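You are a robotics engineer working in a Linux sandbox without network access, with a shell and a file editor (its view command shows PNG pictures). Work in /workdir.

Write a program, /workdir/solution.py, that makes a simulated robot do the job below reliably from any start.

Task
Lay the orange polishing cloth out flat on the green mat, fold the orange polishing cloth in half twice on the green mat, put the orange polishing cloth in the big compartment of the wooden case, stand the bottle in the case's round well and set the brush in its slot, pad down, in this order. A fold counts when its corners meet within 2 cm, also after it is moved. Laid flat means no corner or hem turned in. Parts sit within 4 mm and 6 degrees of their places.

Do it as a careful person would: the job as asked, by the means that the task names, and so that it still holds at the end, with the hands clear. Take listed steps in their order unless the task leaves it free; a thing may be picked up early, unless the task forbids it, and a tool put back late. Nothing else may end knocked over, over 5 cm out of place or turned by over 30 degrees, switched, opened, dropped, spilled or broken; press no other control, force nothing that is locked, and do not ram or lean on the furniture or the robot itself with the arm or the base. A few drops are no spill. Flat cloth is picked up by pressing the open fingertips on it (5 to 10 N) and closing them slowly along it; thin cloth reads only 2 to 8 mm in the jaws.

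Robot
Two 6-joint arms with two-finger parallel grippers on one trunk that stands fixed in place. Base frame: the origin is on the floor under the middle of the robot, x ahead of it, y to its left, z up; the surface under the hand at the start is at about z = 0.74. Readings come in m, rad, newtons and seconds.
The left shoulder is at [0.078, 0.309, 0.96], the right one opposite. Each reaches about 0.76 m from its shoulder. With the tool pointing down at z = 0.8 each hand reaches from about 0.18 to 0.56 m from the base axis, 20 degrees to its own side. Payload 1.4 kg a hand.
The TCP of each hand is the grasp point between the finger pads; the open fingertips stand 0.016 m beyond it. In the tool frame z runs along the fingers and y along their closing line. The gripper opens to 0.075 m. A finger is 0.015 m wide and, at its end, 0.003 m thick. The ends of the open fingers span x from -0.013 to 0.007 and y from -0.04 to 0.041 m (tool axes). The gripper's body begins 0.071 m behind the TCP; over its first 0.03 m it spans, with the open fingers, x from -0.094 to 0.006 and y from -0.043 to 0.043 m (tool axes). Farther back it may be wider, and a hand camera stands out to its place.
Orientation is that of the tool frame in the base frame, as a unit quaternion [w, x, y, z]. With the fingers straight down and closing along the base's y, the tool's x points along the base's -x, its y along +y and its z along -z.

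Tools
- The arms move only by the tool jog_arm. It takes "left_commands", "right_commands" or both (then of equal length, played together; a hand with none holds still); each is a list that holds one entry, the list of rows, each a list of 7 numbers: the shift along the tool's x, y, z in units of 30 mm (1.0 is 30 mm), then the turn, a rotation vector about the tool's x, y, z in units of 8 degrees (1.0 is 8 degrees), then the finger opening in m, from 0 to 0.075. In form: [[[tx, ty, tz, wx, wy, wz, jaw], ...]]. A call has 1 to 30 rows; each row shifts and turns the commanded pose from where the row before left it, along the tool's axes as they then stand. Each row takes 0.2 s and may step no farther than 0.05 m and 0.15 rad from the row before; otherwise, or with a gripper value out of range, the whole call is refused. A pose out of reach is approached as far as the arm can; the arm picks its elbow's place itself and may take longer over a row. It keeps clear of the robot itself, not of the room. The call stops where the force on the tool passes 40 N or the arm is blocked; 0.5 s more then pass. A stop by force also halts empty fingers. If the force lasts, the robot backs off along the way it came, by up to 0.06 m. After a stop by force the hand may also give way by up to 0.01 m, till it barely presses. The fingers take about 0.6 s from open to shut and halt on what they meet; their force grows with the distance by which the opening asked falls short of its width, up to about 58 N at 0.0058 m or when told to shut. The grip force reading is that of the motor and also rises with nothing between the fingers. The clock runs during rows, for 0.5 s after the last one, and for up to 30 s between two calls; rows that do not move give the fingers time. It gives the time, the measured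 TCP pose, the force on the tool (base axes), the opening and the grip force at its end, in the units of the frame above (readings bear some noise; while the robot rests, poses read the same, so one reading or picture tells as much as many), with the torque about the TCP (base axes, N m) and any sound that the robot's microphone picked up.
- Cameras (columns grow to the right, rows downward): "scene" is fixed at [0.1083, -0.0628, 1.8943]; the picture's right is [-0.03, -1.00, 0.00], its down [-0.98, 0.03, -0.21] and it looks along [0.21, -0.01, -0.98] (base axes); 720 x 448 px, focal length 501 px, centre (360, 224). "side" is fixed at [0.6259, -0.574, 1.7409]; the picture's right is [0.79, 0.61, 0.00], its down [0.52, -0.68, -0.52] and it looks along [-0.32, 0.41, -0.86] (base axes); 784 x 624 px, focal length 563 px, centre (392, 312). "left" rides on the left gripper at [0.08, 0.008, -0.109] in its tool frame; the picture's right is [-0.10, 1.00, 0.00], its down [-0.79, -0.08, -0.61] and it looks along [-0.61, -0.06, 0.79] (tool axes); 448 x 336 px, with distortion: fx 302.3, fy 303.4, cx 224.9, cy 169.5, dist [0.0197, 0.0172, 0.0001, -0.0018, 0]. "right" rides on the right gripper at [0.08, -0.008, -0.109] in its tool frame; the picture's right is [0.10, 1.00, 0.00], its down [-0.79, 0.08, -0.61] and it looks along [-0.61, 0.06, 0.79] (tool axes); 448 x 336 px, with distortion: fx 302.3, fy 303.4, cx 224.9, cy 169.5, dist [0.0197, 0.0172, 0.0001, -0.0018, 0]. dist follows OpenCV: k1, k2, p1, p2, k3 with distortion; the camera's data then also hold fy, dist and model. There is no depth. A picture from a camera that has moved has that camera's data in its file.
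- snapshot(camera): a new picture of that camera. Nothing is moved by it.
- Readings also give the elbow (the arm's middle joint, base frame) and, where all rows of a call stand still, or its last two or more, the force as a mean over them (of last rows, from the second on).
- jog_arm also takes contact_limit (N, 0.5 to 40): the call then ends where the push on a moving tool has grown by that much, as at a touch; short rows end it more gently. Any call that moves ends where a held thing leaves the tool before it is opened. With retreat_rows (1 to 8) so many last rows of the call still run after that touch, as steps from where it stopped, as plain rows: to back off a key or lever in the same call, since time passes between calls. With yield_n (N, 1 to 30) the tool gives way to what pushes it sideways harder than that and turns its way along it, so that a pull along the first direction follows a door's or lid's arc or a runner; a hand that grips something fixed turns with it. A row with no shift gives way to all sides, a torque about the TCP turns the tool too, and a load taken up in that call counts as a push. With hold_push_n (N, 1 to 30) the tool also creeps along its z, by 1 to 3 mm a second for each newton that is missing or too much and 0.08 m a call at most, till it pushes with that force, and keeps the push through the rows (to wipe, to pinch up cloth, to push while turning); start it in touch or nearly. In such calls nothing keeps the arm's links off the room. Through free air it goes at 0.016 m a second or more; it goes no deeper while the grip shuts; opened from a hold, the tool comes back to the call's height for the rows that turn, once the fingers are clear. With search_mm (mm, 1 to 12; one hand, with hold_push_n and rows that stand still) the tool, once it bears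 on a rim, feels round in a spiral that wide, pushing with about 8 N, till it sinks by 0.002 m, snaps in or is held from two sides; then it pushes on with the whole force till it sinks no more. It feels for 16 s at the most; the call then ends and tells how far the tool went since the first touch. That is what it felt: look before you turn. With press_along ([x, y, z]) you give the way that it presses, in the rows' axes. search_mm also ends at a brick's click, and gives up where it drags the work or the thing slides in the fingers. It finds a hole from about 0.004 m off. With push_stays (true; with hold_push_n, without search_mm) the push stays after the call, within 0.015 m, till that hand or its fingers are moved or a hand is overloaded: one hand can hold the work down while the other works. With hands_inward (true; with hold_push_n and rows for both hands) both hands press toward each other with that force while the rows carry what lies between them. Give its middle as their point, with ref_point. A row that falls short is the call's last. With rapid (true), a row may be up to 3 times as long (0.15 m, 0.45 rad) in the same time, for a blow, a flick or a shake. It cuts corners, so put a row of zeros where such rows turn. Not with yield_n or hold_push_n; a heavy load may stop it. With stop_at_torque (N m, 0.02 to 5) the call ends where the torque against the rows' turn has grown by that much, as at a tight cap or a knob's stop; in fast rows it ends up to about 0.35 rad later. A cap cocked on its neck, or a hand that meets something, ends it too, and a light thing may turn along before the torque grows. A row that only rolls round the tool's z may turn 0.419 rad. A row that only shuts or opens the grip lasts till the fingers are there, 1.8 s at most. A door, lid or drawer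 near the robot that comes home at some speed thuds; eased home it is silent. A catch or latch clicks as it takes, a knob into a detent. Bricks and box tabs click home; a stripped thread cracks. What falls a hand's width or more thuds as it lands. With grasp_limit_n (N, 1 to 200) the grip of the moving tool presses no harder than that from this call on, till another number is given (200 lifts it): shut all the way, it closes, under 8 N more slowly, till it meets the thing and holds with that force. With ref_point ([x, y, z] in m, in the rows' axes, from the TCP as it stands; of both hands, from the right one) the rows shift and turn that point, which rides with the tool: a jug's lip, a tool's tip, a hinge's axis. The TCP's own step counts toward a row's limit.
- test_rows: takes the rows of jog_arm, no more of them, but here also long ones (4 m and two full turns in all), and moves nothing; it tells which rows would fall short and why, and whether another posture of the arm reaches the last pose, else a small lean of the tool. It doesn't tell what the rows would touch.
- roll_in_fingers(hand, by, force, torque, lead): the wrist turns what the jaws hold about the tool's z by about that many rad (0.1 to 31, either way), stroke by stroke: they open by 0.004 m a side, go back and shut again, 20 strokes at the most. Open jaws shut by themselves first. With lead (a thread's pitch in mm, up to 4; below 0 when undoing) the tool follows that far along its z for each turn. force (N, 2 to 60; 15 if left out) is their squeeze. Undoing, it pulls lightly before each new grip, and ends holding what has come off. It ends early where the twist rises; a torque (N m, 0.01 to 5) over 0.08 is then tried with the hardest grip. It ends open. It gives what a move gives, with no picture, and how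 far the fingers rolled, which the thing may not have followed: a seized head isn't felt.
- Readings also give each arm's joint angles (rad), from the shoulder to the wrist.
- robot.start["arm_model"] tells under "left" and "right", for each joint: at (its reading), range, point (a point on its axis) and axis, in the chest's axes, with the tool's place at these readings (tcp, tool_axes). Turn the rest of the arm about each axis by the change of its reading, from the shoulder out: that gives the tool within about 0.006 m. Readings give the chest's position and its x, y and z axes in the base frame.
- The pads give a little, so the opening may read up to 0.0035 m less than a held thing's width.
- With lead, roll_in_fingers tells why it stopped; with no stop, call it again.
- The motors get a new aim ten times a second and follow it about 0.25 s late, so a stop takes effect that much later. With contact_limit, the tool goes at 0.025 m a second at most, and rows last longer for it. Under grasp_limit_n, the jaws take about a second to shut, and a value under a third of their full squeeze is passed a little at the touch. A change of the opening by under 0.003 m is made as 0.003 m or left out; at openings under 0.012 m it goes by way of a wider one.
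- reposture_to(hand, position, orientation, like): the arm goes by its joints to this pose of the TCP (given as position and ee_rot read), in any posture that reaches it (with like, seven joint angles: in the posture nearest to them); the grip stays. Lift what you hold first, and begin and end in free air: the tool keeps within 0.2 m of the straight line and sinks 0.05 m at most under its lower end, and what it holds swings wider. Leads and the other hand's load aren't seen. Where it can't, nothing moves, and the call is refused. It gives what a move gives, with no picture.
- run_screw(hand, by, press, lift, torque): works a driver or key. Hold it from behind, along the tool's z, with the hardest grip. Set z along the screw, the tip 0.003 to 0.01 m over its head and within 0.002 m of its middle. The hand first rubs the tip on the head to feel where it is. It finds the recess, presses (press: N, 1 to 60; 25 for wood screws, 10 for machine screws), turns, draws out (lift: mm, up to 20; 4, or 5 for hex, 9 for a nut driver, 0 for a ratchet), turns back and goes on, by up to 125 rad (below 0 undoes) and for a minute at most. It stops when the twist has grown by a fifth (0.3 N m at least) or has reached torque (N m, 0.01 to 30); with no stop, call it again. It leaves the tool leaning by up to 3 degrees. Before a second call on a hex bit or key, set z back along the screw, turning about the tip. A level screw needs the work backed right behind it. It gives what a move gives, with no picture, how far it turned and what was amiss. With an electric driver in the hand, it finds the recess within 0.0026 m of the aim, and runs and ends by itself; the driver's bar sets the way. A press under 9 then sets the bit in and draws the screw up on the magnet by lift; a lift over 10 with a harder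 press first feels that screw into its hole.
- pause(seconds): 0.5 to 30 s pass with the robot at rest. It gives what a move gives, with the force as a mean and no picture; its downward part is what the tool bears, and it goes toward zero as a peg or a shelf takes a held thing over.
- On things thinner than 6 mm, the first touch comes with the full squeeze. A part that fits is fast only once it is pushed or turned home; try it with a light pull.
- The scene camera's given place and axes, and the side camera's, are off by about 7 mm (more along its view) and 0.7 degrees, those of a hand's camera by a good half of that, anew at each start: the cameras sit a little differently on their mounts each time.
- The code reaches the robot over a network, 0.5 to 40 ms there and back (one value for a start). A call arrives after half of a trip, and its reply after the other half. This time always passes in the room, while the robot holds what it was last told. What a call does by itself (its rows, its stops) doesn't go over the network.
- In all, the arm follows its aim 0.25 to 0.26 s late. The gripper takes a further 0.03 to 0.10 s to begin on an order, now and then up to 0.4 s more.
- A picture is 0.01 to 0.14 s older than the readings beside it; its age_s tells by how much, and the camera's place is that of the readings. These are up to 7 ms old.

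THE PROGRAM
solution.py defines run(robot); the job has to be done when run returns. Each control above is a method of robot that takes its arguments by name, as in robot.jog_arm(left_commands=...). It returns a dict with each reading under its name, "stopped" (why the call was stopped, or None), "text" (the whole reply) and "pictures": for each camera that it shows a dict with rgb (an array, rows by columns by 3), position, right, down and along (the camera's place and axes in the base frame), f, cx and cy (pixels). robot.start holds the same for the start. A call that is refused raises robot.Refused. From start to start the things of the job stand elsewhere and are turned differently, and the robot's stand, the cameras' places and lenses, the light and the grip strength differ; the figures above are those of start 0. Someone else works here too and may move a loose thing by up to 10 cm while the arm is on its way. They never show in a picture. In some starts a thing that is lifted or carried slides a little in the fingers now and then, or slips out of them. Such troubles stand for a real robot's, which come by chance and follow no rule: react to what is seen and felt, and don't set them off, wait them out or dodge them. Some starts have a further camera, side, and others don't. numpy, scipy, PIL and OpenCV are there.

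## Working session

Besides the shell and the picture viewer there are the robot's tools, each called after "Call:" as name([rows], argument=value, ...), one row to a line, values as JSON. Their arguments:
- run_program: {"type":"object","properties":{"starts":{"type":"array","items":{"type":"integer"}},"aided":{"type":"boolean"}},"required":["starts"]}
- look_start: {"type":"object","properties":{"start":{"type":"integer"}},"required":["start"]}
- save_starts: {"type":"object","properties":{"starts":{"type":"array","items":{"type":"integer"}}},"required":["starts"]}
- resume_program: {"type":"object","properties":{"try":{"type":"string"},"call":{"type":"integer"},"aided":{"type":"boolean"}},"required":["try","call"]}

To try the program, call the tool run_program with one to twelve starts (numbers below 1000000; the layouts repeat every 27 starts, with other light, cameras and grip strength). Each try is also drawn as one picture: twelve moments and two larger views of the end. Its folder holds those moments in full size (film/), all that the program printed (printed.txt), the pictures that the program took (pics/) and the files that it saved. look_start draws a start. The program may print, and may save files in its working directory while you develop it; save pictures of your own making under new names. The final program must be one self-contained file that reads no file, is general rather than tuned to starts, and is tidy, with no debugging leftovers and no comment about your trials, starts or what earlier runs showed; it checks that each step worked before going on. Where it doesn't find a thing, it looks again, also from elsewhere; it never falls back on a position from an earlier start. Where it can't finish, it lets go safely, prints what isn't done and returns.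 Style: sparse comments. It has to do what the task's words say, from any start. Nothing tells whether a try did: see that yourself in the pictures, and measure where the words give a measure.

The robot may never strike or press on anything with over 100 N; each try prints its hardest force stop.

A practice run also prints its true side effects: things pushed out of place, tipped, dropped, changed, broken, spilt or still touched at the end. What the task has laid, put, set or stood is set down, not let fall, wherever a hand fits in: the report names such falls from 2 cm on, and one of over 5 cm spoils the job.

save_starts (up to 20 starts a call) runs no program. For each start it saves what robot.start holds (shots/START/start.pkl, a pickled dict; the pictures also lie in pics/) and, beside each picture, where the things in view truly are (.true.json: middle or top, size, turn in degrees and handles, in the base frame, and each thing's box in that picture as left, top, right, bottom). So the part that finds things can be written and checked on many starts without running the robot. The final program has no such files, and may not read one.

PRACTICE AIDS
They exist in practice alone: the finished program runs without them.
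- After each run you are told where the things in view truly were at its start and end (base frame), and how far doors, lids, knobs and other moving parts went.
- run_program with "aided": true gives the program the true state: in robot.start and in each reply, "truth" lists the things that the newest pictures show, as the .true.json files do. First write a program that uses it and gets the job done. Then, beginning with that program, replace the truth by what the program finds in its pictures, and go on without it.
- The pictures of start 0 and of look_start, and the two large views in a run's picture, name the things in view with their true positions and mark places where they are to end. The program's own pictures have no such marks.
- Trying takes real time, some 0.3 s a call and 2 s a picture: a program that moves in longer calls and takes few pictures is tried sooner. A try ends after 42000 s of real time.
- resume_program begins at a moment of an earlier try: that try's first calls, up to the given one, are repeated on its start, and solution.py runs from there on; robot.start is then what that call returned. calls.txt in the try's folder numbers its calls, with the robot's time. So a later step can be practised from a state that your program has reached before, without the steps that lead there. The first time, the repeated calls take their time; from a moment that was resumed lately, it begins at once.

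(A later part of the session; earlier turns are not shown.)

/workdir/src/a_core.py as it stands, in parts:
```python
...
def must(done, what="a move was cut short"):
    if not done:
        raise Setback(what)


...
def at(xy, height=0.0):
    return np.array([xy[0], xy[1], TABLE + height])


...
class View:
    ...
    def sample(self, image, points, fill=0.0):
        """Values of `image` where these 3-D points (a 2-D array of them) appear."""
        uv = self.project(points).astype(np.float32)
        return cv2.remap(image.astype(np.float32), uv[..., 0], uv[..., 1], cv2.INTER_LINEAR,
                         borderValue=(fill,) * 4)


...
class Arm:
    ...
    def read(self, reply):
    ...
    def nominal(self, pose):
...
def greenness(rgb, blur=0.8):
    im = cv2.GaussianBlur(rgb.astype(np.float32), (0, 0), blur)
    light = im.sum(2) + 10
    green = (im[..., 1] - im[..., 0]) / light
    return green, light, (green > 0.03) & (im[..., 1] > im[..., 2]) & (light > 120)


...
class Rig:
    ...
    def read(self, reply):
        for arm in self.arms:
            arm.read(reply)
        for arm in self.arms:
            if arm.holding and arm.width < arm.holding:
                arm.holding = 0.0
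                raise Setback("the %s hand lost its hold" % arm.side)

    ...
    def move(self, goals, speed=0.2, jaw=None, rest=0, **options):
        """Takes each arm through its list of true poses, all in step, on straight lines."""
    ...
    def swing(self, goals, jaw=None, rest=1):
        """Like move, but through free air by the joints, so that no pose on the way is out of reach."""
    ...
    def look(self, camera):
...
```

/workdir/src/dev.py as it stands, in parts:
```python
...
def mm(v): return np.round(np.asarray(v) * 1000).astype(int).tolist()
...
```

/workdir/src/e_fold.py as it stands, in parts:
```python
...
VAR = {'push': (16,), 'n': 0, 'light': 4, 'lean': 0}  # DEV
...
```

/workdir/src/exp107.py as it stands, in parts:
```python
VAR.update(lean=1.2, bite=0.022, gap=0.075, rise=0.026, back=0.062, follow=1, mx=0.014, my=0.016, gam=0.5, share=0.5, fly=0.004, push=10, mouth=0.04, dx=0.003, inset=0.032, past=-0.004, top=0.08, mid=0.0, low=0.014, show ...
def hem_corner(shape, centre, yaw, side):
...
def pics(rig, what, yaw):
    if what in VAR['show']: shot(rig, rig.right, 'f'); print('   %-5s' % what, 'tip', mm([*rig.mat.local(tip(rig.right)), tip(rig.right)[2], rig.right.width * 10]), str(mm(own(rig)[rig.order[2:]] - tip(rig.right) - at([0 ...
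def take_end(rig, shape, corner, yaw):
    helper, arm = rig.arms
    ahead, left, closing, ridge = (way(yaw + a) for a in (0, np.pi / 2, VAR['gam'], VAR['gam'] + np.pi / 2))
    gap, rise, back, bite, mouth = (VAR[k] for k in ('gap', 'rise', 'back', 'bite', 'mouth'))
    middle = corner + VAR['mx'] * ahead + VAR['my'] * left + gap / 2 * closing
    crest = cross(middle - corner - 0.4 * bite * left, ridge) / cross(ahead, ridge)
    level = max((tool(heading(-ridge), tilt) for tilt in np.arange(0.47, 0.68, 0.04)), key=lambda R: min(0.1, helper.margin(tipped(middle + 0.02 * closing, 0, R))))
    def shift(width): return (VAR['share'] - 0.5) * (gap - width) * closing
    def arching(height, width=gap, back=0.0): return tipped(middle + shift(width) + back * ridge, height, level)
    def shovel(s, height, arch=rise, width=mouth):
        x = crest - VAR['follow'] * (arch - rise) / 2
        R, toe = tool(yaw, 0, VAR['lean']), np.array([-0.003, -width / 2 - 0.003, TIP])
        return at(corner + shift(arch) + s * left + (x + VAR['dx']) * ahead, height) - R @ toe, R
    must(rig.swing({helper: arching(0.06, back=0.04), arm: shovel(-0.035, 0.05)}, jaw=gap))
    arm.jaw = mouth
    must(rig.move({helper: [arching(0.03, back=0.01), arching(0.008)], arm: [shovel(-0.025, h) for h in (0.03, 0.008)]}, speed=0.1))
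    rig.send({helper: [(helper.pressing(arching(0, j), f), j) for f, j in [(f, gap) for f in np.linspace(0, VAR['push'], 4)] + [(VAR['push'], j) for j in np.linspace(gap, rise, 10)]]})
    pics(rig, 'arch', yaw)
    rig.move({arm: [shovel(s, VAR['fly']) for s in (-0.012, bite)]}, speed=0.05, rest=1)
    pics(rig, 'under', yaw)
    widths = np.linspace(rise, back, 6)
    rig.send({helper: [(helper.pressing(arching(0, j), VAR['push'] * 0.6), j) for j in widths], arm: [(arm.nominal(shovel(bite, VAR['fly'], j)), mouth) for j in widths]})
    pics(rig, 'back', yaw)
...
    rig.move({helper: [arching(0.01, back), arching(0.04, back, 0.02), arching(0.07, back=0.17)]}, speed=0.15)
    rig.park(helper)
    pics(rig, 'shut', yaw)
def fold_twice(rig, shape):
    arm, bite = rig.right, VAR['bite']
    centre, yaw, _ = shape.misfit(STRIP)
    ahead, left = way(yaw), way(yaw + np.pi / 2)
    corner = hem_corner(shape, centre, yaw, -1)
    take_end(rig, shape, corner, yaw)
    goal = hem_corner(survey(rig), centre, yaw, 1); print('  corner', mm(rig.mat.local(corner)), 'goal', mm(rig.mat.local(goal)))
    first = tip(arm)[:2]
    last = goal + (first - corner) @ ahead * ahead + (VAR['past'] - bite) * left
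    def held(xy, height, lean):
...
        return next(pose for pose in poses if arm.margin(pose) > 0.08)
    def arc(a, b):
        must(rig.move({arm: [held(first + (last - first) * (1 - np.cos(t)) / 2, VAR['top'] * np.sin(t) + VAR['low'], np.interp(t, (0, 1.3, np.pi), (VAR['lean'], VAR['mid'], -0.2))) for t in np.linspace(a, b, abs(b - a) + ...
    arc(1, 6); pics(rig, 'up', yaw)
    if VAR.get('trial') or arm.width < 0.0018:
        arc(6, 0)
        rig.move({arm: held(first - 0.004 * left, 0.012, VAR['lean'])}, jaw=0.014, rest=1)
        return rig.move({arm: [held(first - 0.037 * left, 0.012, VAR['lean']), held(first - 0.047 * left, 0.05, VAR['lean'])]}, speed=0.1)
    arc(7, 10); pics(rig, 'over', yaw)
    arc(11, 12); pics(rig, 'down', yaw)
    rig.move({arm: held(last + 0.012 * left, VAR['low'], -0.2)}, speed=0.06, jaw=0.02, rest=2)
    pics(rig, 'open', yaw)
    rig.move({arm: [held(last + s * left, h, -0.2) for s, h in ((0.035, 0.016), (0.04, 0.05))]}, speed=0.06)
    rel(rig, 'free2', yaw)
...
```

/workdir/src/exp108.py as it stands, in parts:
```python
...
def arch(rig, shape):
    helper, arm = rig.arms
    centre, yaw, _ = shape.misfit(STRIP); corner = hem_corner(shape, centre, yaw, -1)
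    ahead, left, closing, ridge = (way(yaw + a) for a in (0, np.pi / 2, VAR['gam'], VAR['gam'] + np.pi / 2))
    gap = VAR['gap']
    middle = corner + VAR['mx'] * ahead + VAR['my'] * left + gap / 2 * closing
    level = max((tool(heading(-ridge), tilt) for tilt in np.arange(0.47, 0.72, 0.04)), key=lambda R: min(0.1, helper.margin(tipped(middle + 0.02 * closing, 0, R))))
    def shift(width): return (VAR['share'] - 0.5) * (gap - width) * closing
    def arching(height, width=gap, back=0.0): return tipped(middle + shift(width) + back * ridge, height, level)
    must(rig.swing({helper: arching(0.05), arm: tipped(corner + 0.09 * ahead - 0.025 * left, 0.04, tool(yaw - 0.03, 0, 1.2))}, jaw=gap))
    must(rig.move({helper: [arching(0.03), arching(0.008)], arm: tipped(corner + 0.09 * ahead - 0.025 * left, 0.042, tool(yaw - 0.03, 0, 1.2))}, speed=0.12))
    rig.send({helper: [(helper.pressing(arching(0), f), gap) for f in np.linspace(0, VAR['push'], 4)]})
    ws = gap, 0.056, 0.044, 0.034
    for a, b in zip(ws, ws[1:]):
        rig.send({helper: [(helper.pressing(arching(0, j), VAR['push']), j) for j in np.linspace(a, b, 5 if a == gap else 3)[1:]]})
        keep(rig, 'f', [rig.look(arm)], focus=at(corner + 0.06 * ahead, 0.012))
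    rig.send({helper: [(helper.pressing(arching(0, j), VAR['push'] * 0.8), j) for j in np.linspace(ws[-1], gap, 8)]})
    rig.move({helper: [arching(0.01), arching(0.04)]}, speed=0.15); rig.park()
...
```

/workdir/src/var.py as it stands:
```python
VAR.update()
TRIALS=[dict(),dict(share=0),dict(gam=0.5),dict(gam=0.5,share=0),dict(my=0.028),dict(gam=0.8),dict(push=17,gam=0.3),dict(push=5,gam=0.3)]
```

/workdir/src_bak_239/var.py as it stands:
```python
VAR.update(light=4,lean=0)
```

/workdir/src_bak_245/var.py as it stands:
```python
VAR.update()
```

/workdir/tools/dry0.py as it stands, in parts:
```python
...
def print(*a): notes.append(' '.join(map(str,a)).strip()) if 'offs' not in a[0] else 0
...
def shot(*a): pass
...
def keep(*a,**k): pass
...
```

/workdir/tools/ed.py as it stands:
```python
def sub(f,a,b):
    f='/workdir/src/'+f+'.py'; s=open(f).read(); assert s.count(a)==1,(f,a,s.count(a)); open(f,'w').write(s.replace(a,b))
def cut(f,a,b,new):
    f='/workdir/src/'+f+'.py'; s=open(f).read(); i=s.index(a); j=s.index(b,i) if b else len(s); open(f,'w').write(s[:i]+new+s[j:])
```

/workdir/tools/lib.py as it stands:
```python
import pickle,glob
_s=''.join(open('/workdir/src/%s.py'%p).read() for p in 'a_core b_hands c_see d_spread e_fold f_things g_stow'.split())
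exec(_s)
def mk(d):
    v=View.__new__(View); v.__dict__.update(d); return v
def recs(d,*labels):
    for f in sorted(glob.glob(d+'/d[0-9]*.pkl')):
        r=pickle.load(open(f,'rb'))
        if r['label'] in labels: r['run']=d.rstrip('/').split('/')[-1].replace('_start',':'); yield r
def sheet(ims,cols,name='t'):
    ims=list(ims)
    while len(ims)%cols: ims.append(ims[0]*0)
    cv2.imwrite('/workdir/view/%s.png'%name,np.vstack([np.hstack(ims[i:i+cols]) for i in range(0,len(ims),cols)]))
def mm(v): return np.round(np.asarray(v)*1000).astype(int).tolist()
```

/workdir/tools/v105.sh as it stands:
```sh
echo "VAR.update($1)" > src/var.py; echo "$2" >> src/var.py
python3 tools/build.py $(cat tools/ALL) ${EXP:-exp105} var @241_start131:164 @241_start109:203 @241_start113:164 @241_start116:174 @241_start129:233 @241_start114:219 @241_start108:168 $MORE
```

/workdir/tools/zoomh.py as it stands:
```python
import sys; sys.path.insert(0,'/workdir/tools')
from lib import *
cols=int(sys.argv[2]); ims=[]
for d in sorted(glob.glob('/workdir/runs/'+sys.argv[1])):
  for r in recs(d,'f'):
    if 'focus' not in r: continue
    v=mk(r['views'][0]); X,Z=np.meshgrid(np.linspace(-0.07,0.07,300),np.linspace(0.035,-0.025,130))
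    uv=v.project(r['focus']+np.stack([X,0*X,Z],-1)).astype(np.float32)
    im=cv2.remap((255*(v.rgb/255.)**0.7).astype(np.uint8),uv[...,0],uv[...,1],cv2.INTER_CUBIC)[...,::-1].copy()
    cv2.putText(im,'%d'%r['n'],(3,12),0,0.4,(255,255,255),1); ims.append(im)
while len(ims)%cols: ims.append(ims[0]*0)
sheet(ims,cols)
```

View /workdir/view/t.png

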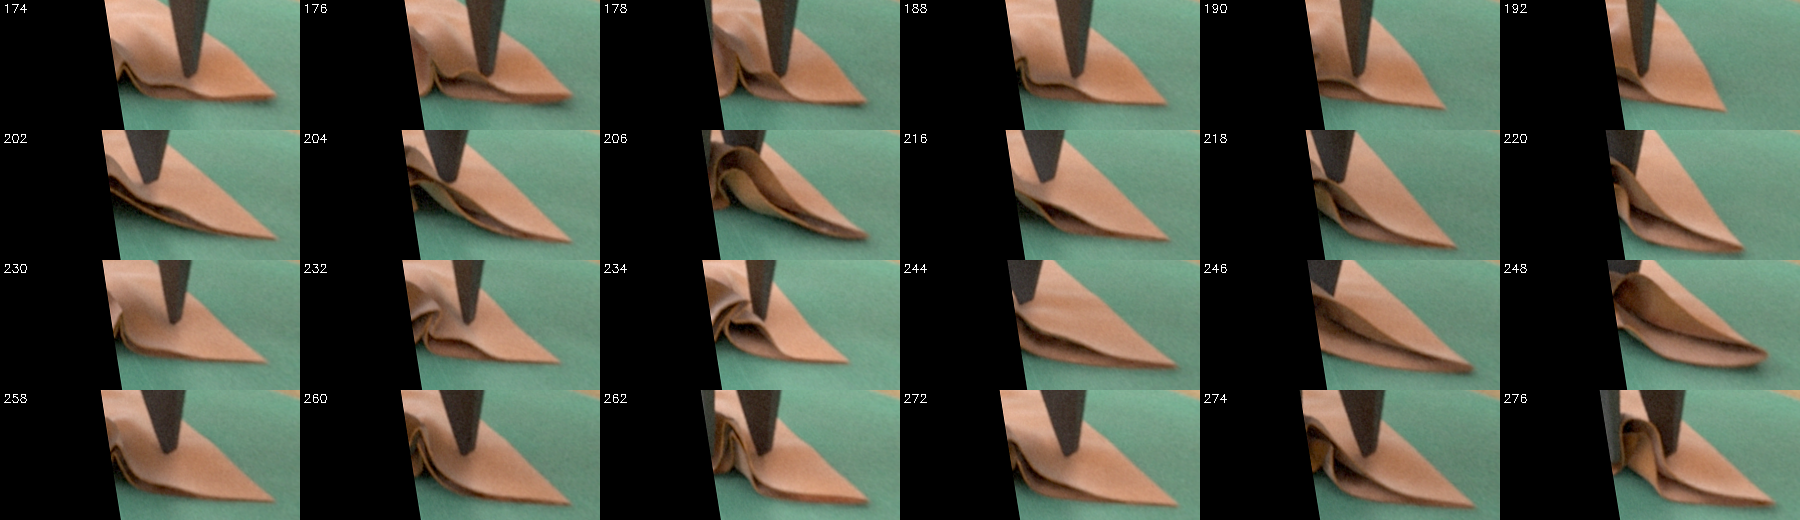

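```bash
cd /workdir; sed -n 13,23p src/c_see.py; sed -n 359,365p src/a_core.py; python3 - <<'E'
exec(open('tools/ed.py').read())
sub('exp107',"""    must(rig.swing({helper: arching(0.06, back=0.04), arm: shovel(-0.035, 0.05)}, jaw=gap))
""","""    crest += 0.022
    must(rig.swing({helper: arching(0.06, back=0.04), arm: shovel(-0.035, 0.05)}, jaw=gap))
""")
sub('exp107',"""    pics(rig, 'arch', yaw)
    rig.move({arm: [shovel(s, VAR['fly']) for s in (-0.012, bite)]}, speed=0.05, rest=1)
""","""    view = rig.look(arm); crest -= 0.022
    xs, zs = crest + np.arange(-0.026, 0.0265, 0.001), np.arange(-0.01, 0.03, 0.0005)
    green = view.sample(greenness(view.rgb) > 0, np.array([[at(corner + shift(rise) + x * ahead, z) for z in zs] for x in xs])) > 0.5
    room = ndi.uniform_filter1d(ndi.percentile_filter(zs[np.argmin(green, 1)], 15, 21), 5)
    best = 10 + np.argmax(room[10:-10]); print('   mouth', mm(xs[best] - crest), mm(room[best]), mm(zs[np.argmin(green, 1)][::4]))
    crest = xs[best]; VAR['focus'] = at(corner + shift(rise) + crest * ahead, 0.012); keep(rig, 'f', [view], focus=VAR['focus'])
    rig.move({arm: [shovel(s, VAR['fly']) for s in (-0.014, bite + VAR['over'])]}, speed=0.05, rest=1)
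""")
sub('exp107',"shot(rig, rig.right, 'f'); print","keep(rig, 'f', [rig.look(rig.right)], **({'focus': VAR['focus']} if what in 'under back shut' else {})); print")
sub('exp107',"(arm.nominal(shovel(bite, VAR['fly'], j)), mouth) for j in widths]})","(arm.nominal(shovel(bite + VAR['over'], VAR['fly'], j)), mouth) for j in widths]})\n    rig.move({arm: shovel(bite, VAR['fly'], back)}, speed=0.05)")
sub('exp107',"follow=1, mx=0.014, my=0.016, gam=0.5, share=0.5, fly=0.004, push=10,","over=0.0, follow=0.5, mx=0.012, my=0.012, gam=0.2, share=1, fly=0.004, push=17,")
sub('exp107',"rise=0.026, back=0.062,","rise=0.044, back=0.066,")
sub('exp107',"dx=0.003","dx=0.0")
sub('exp107',"np.arange(0.47, 0.68, 0.04)","np.arange(0.47, 0.72, 0.04)")
sub('exp107',"np.linspace(gap, rise, 10)","np.linspace(gap, rise, 7)")
sub('exp107',"        arc(6, 0)\n","        first = first + 0.004 * ahead; arc(6, 0)\n")
E
EXP=exp107 sh tools/v105.sh "past=0" "TRIALS=[dict(),dict(over=0.012),dict(gam=0,rise=0.048),dict(gam=0.35,rise=0.04),dict(over=0.008)]"
```

```text
def cloth_pixels(view, dimmest=-1.2):
    """Masks of the cloth and of the bare table or mat; everything else hides the table."""
    red, yellow, light = np.moveaxis(chroma(view.rgb) - view.wood, -1, 0)
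    cloth = (red > 0.09 + 0.3 * np.maximum(yellow, 0)) & (light > dimmest)
    mat = red < -0.42
    border = grow(cloth, 5) & grow(mat, 5)
    cloth |= border & (red > -0.1) & (yellow > -0.25) & ~grow(~cloth & ~border & (np.abs(red) < 0.1), 3)
    bare = (mat | border | (np.abs(red - 0.3 * yellow) < 0.1) & (yellow > -0.17) & (light > -1.1)) & ~cloth
    return cloth & (view.hidden == 0), bare & (view.hidden == 0)


def greenness(rgb, blur=0.8):
    im = cv2.GaussianBlur(rgb.astype(np.float32), (0, 0), blur)
    light = im.sum(2) + 10
    green = (im[..., 1] - im[..., 0]) / light
    return green, light, (green > 0.03) & (im[..., 1] > im[..., 2]) & (light > 120)


TWICE fold_twice
```

Call:
resume_program(try="241_start131", call=164, aided=true)

```text
start 131: the program ran to its end; ended at 265 s after 9 calls; force stops 0; side effects: care cloth is still touched; picture: runs/256_start131/film.png
truly, at the start (base frame, m): orange polishing cloth middle [0.549, -0.384, 0.758], its own corners [[0.539, -0.275, 0.741], [0.559, -0.36, 0.741], [0.628, -0.461, 0.741], [0.475, -0.386, 0.741]], 28% lying open; green mat top [0.525, -0.105, 0.74], turned -90.0 degrees; big compartment of the wooden case top [0.485, 0.248, 0.75], turned -90.0 degrees; cleaner bottle middle [0.525, 0.476, 0.789], turned 106.0 degrees; record brush middle [0.449, 0.382, 0.76], turned -81.0 degrees; cleaning job tray middle [0.485, 0.26, 0.747], turned -90.0 degrees; wooden case middle [0.485, 0.218, 0.758], turned -90.0 degrees
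truly, at the end (base frame, m): orange polishing cloth middle [0.456, -0.074, 0.743], its own corners [[0.417, -0.194, 0.741], [0.399, 0.051, 0.746], [0.398, 0.055, 0.745], [0.418, -0.193, 0.74]], 48% lying open; green mat top [0.525, -0.105, 0.74], turned -90.0 degrees; big compartment of the wooden case top [0.485, 0.248, 0.75], turned -90.0 degrees; cleaner bottle middle [0.525, 0.476, 0.789], turned 106.0 degrees; record brush middle [0.449, 0.382, 0.76], turned -81.0 degrees; wooden case middle [0.485, 0.218, 0.758], turned -90.0 degrees; cleaning job tray middle [0.485, 0.26, 0.747], turned -90.0 degrees
truly, parts that move: channel one fader slides from 0 (shut) to 70 (open) mm: 0 at the start, 0 to 0 on the way, 0 at the end
```

```bash
cd /workdir; grep -v -E "under|back|corner" runs/256_start131/log.txt | cut -c1-150; python3 tools/zoomh.py 256_start131 4
```

```text
{}
EXC TypeError: '>' not supported between instances of 'tuple' and 'int' [('main', 2426)]Traceback (most recent call last):
  File "/workdir/tools/zoomh.py", line 12, in <module>
    sheet(ims,cols)
    ~~~~~^^^^^^^^^^
  File "/workdir/tools/lib.py", line 13, in sheet
    cv2.imwrite('/workdir/view/%s.png'%name,np.vstack([np.hstack(ims[i:i+cols]) for i in range(0,len(ims),cols)]))
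                                            ~~~~~~~~~^^^^^^^^^^^^^^^^^^^^^^^^^^^^^^^^^^^^^^^^^^^^^^^^^^^^^^^^^^^^
    return _nx.concatenate(arrs, 0, dtype=dtype, casting=casting)
           ~~~~~~~~~~~~~~~^^^^^^^^^^^^^^^^^^^^^^^^^^^^^^^^^^^^^^^
ValueError: need at least one array to concatenate
```

View /workdir/view/t.png

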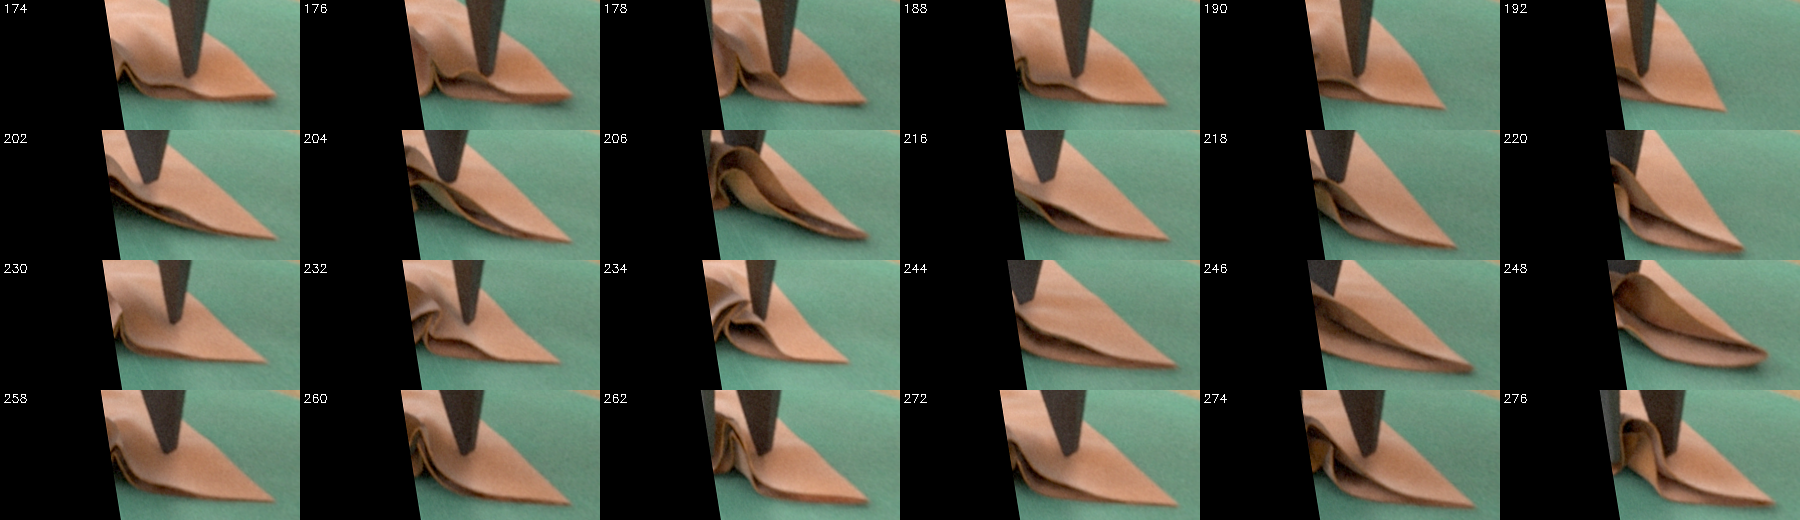

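```bash
cd /workdir && cat src/exp107.py && cat tools/v105.sh && cat tools/build.py
```

```text
VAR.update(lean=1.2, bite=0.022, gap=0.075, rise=0.044, back=0.066, over=0.0, follow=0.5, mx=0.012, my=0.012, gam=0.2, share=1, fly=0.004, push=17, mouth=0.04, dx=0.0, inset=0.032, past=-0.004, top=0.08, mid=0.0, low=0.014, show='under back shut up over down open')
def hem_corner(shape, centre, yaw, side):
    ahead, outward = way(yaw), way(yaw + side * np.pi / 2)
    hem, end = rim(shape, centre + 0.085 * outward, -ahead), rim(shape, centre - 0.025 * ahead, outward)
    return end + (hem - end) @ ahead * ahead
def pics(rig, what, yaw):
    if what in VAR['show']: keep(rig, 'f', [rig.look(rig.right)], **({'focus': VAR['focus']} if what in 'under back shut' else {})); print('   %-5s' % what, 'tip', mm([*rig.mat.local(tip(rig.right)), tip(rig.right)[2], rig.right.width * 10]), str(mm(own(rig)[rig.order[2:]] - tip(rig.right) - at([0, 0]))).replace(' ', ''))
def take_end(rig, shape, corner, yaw):
    helper, arm = rig.arms
    ahead, left, closing, ridge = (way(yaw + a) for a in (0, np.pi / 2, VAR['gam'], VAR['gam'] + np.pi / 2))
    gap, rise, back, bite, mouth = (VAR[k] for k in ('gap', 'rise', 'back', 'bite', 'mouth'))
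    middle = corner + VAR['mx'] * ahead + VAR['my'] * left + gap / 2 * closing
    crest = cross(middle - corner - 0.4 * bite * left, ridge) / cross(ahead, ridge)
    level = max((tool(heading(-ridge), tilt) for tilt in np.arange(0.47, 0.72, 0.04)), key=lambda R: min(0.1, helper.margin(tipped(middle + 0.02 * closing, 0, R))))
    def shift(width): return (VAR['share'] - 0.5) * (gap - width) * closing
    def arching(height, width=gap, back=0.0): return tipped(middle + shift(width) + back * ridge, height, level)
    def shovel(s, height, arch=rise, width=mouth):
        x = crest - VAR['follow'] * (arch - rise) / 2
        R, toe = tool(yaw, 0, VAR['lean']), np.array([-0.003, -width / 2 - 0.003, TIP])
        return at(corner + shift(arch) + s * left + (x + VAR['dx']) * ahead, height) - R @ toe, R
    crest += 0.022
    must(rig.swing({helper: arching(0.06, back=0.04), arm: shovel(-0.035, 0.05)}, jaw=gap))
    arm.jaw = mouth
    must(rig.move({helper: [arching(0.03, back=0.01), arching(0.008)], arm: [shovel(-0.025, h) for h in (0.03, 0.008)]}, speed=0.1))
    rig.send({helper: [(helper.pressing(arching(0, j), f), j) for f, j in [(f, gap) for f in np.linspace(0, VAR['push'], 4)] + [(VAR['push'], j) for j in np.linspace(gap, rise, 7)]]})
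    view = rig.look(arm); crest -= 0.022
    xs, zs = crest + np.arange(-0.026, 0.0265, 0.001), np.arange(-0.01, 0.03, 0.0005)
    green = view.sample(greenness(view.rgb) > 0, np.array([[at(corner + shift(rise) + x * ahead, z) for z in zs] for x in xs])) > 0.5
    room = ndi.uniform_filter1d(ndi.percentile_filter(zs[np.argmin(green, 1)], 15, 21), 5)
    best = 10 + np.argmax(room[10:-10]); print('   mouth', mm(xs[best] - crest), mm(room[best]), mm(zs[np.argmin(green, 1)][::4]))
    crest = xs[best]; VAR['focus'] = at(corner + shift(rise) + crest * ahead, 0.012); keep(rig, 'f', [view], focus=VAR['focus'])
    rig.move({arm: [shovel(s, VAR['fly']) for s in (-0.014, bite + VAR['over'])]}, speed=0.05, rest=1)
    pics(rig, 'under', yaw)
    widths = np.linspace(rise, back, 6)
    rig.send({helper: [(helper.pressing(arching(0, j), VAR['push'] * 0.6), j) for j in widths], arm: [(arm.nominal(shovel(bite + VAR['over'], VAR['fly'], j)), mouth) for j in widths]})
    rig.move({arm: shovel(bite, VAR['fly'], back)}, speed=0.05)
    pics(rig, 'back', yaw)
    rig.send({arm: [(arm.nominal(shovel(bite, VAR['fly'] + 0.2 * (mouth - w), back, w)), w) for w in np.r_[np.linspace(mouth, 0, 5)[1:], 0, 0]]})
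    rig.move({helper: [arching(0.01, back), arching(0.04, back, 0.02), arching(0.07, back=0.17)]}, speed=0.15)
    rig.park(helper)
    pics(rig, 'shut', yaw)
def fold_twice(rig, shape):
    arm, bite = rig.right, VAR['bite']
    centre, yaw, _ = shape.misfit(STRIP)
    ahead, left = way(yaw), way(yaw + np.pi / 2)
    corner = hem_corner(shape, centre, yaw, -1)
    take_end(rig, shape, corner, yaw)
    goal = hem_corner(survey(rig), centre, yaw, 1); print('  corner', mm(rig.mat.local(corner)), 'goal', mm(rig.mat.local(goal)))
    first = tip(arm)[:2]
    last = goal + (first - corner) @ ahead * ahead + (VAR['past'] - bite) * left
    def held(xy, height, lean):
        poses = (tipped(xy, height, tool(yaw, 0, l)) for l in np.arange(lean, 1.3, 0.04))
        return next(pose for pose in poses if arm.margin(pose) > 0.08)
    def arc(a, b):
        must(rig.move({arm: [held(first + (last - first) * (1 - np.cos(t)) / 2, VAR['top'] * np.sin(t) + VAR['low'], np.interp(t, (0, 1.3, np.pi), (VAR['lean'], VAR['mid'], -0.2))) for t in np.linspace(a, b, abs(b - a) + 1) * np.pi / 12]}, speed=0.125, rest=1))
    arc(1, 6); pics(rig, 'up', yaw)
    if VAR.get('trial') or arm.width < 0.0018:
        first = first + 0.004 * ahead; arc(6, 0)
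        rig.move({arm: held(first - 0.004 * left, 0.012, VAR['lean'])}, jaw=0.014, rest=1)
        return rig.move({arm: [held(first - 0.037 * left, 0.012, VAR['lean']), held(first - 0.047 * left, 0.05, VAR['lean'])]}, speed=0.1)
    arc(7, 10); pics(rig, 'over', yaw)
    arc(11, 12); pics(rig, 'down', yaw)
    rig.move({arm: held(last + 0.012 * left, VAR['low'], -0.2)}, speed=0.06, jaw=0.02, rest=2)
    pics(rig, 'open', yaw)
    rig.move({arm: [held(last + s * left, h, -0.2) for s, h in ((0.035, 0.016), (0.04, 0.05))]}, speed=0.06)
    rel(rig, 'free2', yaw)
def main(robot):
    global LIMIT
    LIMIT = 9999
    rig = begin(robot)
    shape = survey(rig)
    c = own(rig); rig.order = list(np.lexsort((c[:, 2], c[:, 1] < c[:, 1].mean())))
    base = dict(VAR)
    for t in TRIALS:
        VAR.update(base); VAR.update(t, trial=t is not TRIALS[-1]); print(t)
        fold_twice(rig, shape); rig.park(); shape = survey(rig); say(rig, 'laid')
    keep(rig, 'f', [inspect(rig, rig.right, at(shape.centre), 0.12)]); rig.park()
TRIALS = [{}]
echo "VAR.update($1)" > src/var.py; echo "$2" >> src/var.py
python3 tools/build.py $(cat tools/ALL) ${EXP:-exp105} var @241_start131:164 @241_start109:203 @241_start113:164 @241_start116:174 @241_start129:233 @241_start114:219 @241_start108:168 $MORE
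import sys,pickle,base64,glob
# build.py part part ... [@run:n ...]
res=[];parts=[]
for a in sys.argv[1:]:
    if a[0]=='@':
        d,n=a[1:].split(':');n=int(n)
        st=pickle.load(open(f'/workdir/runs/{d}/state.pkl','rb')); res.append((n,st[n]))
        import numpy as np
        for k in sorted(st):
            t=st[k]['truth'].get('orange polishing cloth')
            if k<=n and t and t['lies_open']>0.93:
                c=np.array(t['own_corners'])[:,:2]; c-=c.mean(0); st[n]['order']=[int(np.argmax(c@k)) for k in ((1,1),(-1,1),(-1,-1),(1,-1))]
    else: parts+=('a_core b_hands c_see d_spread e_fold f_things g_stow h_run dev'.split() if a=='ALL' else [a])
s=''.join(open(f'/workdir/src/{p}.py').read() for p in parts)
if 'dev' in parts: s+='\nRESUME = '+(repr(base64.b64encode(pickle.dumps(res))) if res else 'None')+'\n'
compile(s,'solution.py','exec')
open('/workdir/solution.py','w').write(s)
import symtable,builtins
top=symtable.symtable(s,'s','exec'); known={x.get_name() for x in top.get_symbols() if x.is_assigned() or x.is_imported() or x.is_namespace()}|set(dir(builtins))
def walk(t):
    for x in t.get_symbols():
        if x.is_global() and x.is_referenced() and x.get_name() not in known: print('UNDEFINED',x.get_name(),'in',t.get_name())
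    for c in t.get_children(): walk(c)
walk(top)
import re,collections
print(*['TWICE '+k for k,v in collections.Counter(re.findall(r'^def (\w+)',s,re.M)).items() if v>1 and k not in('run','spreadof')],end='')
```

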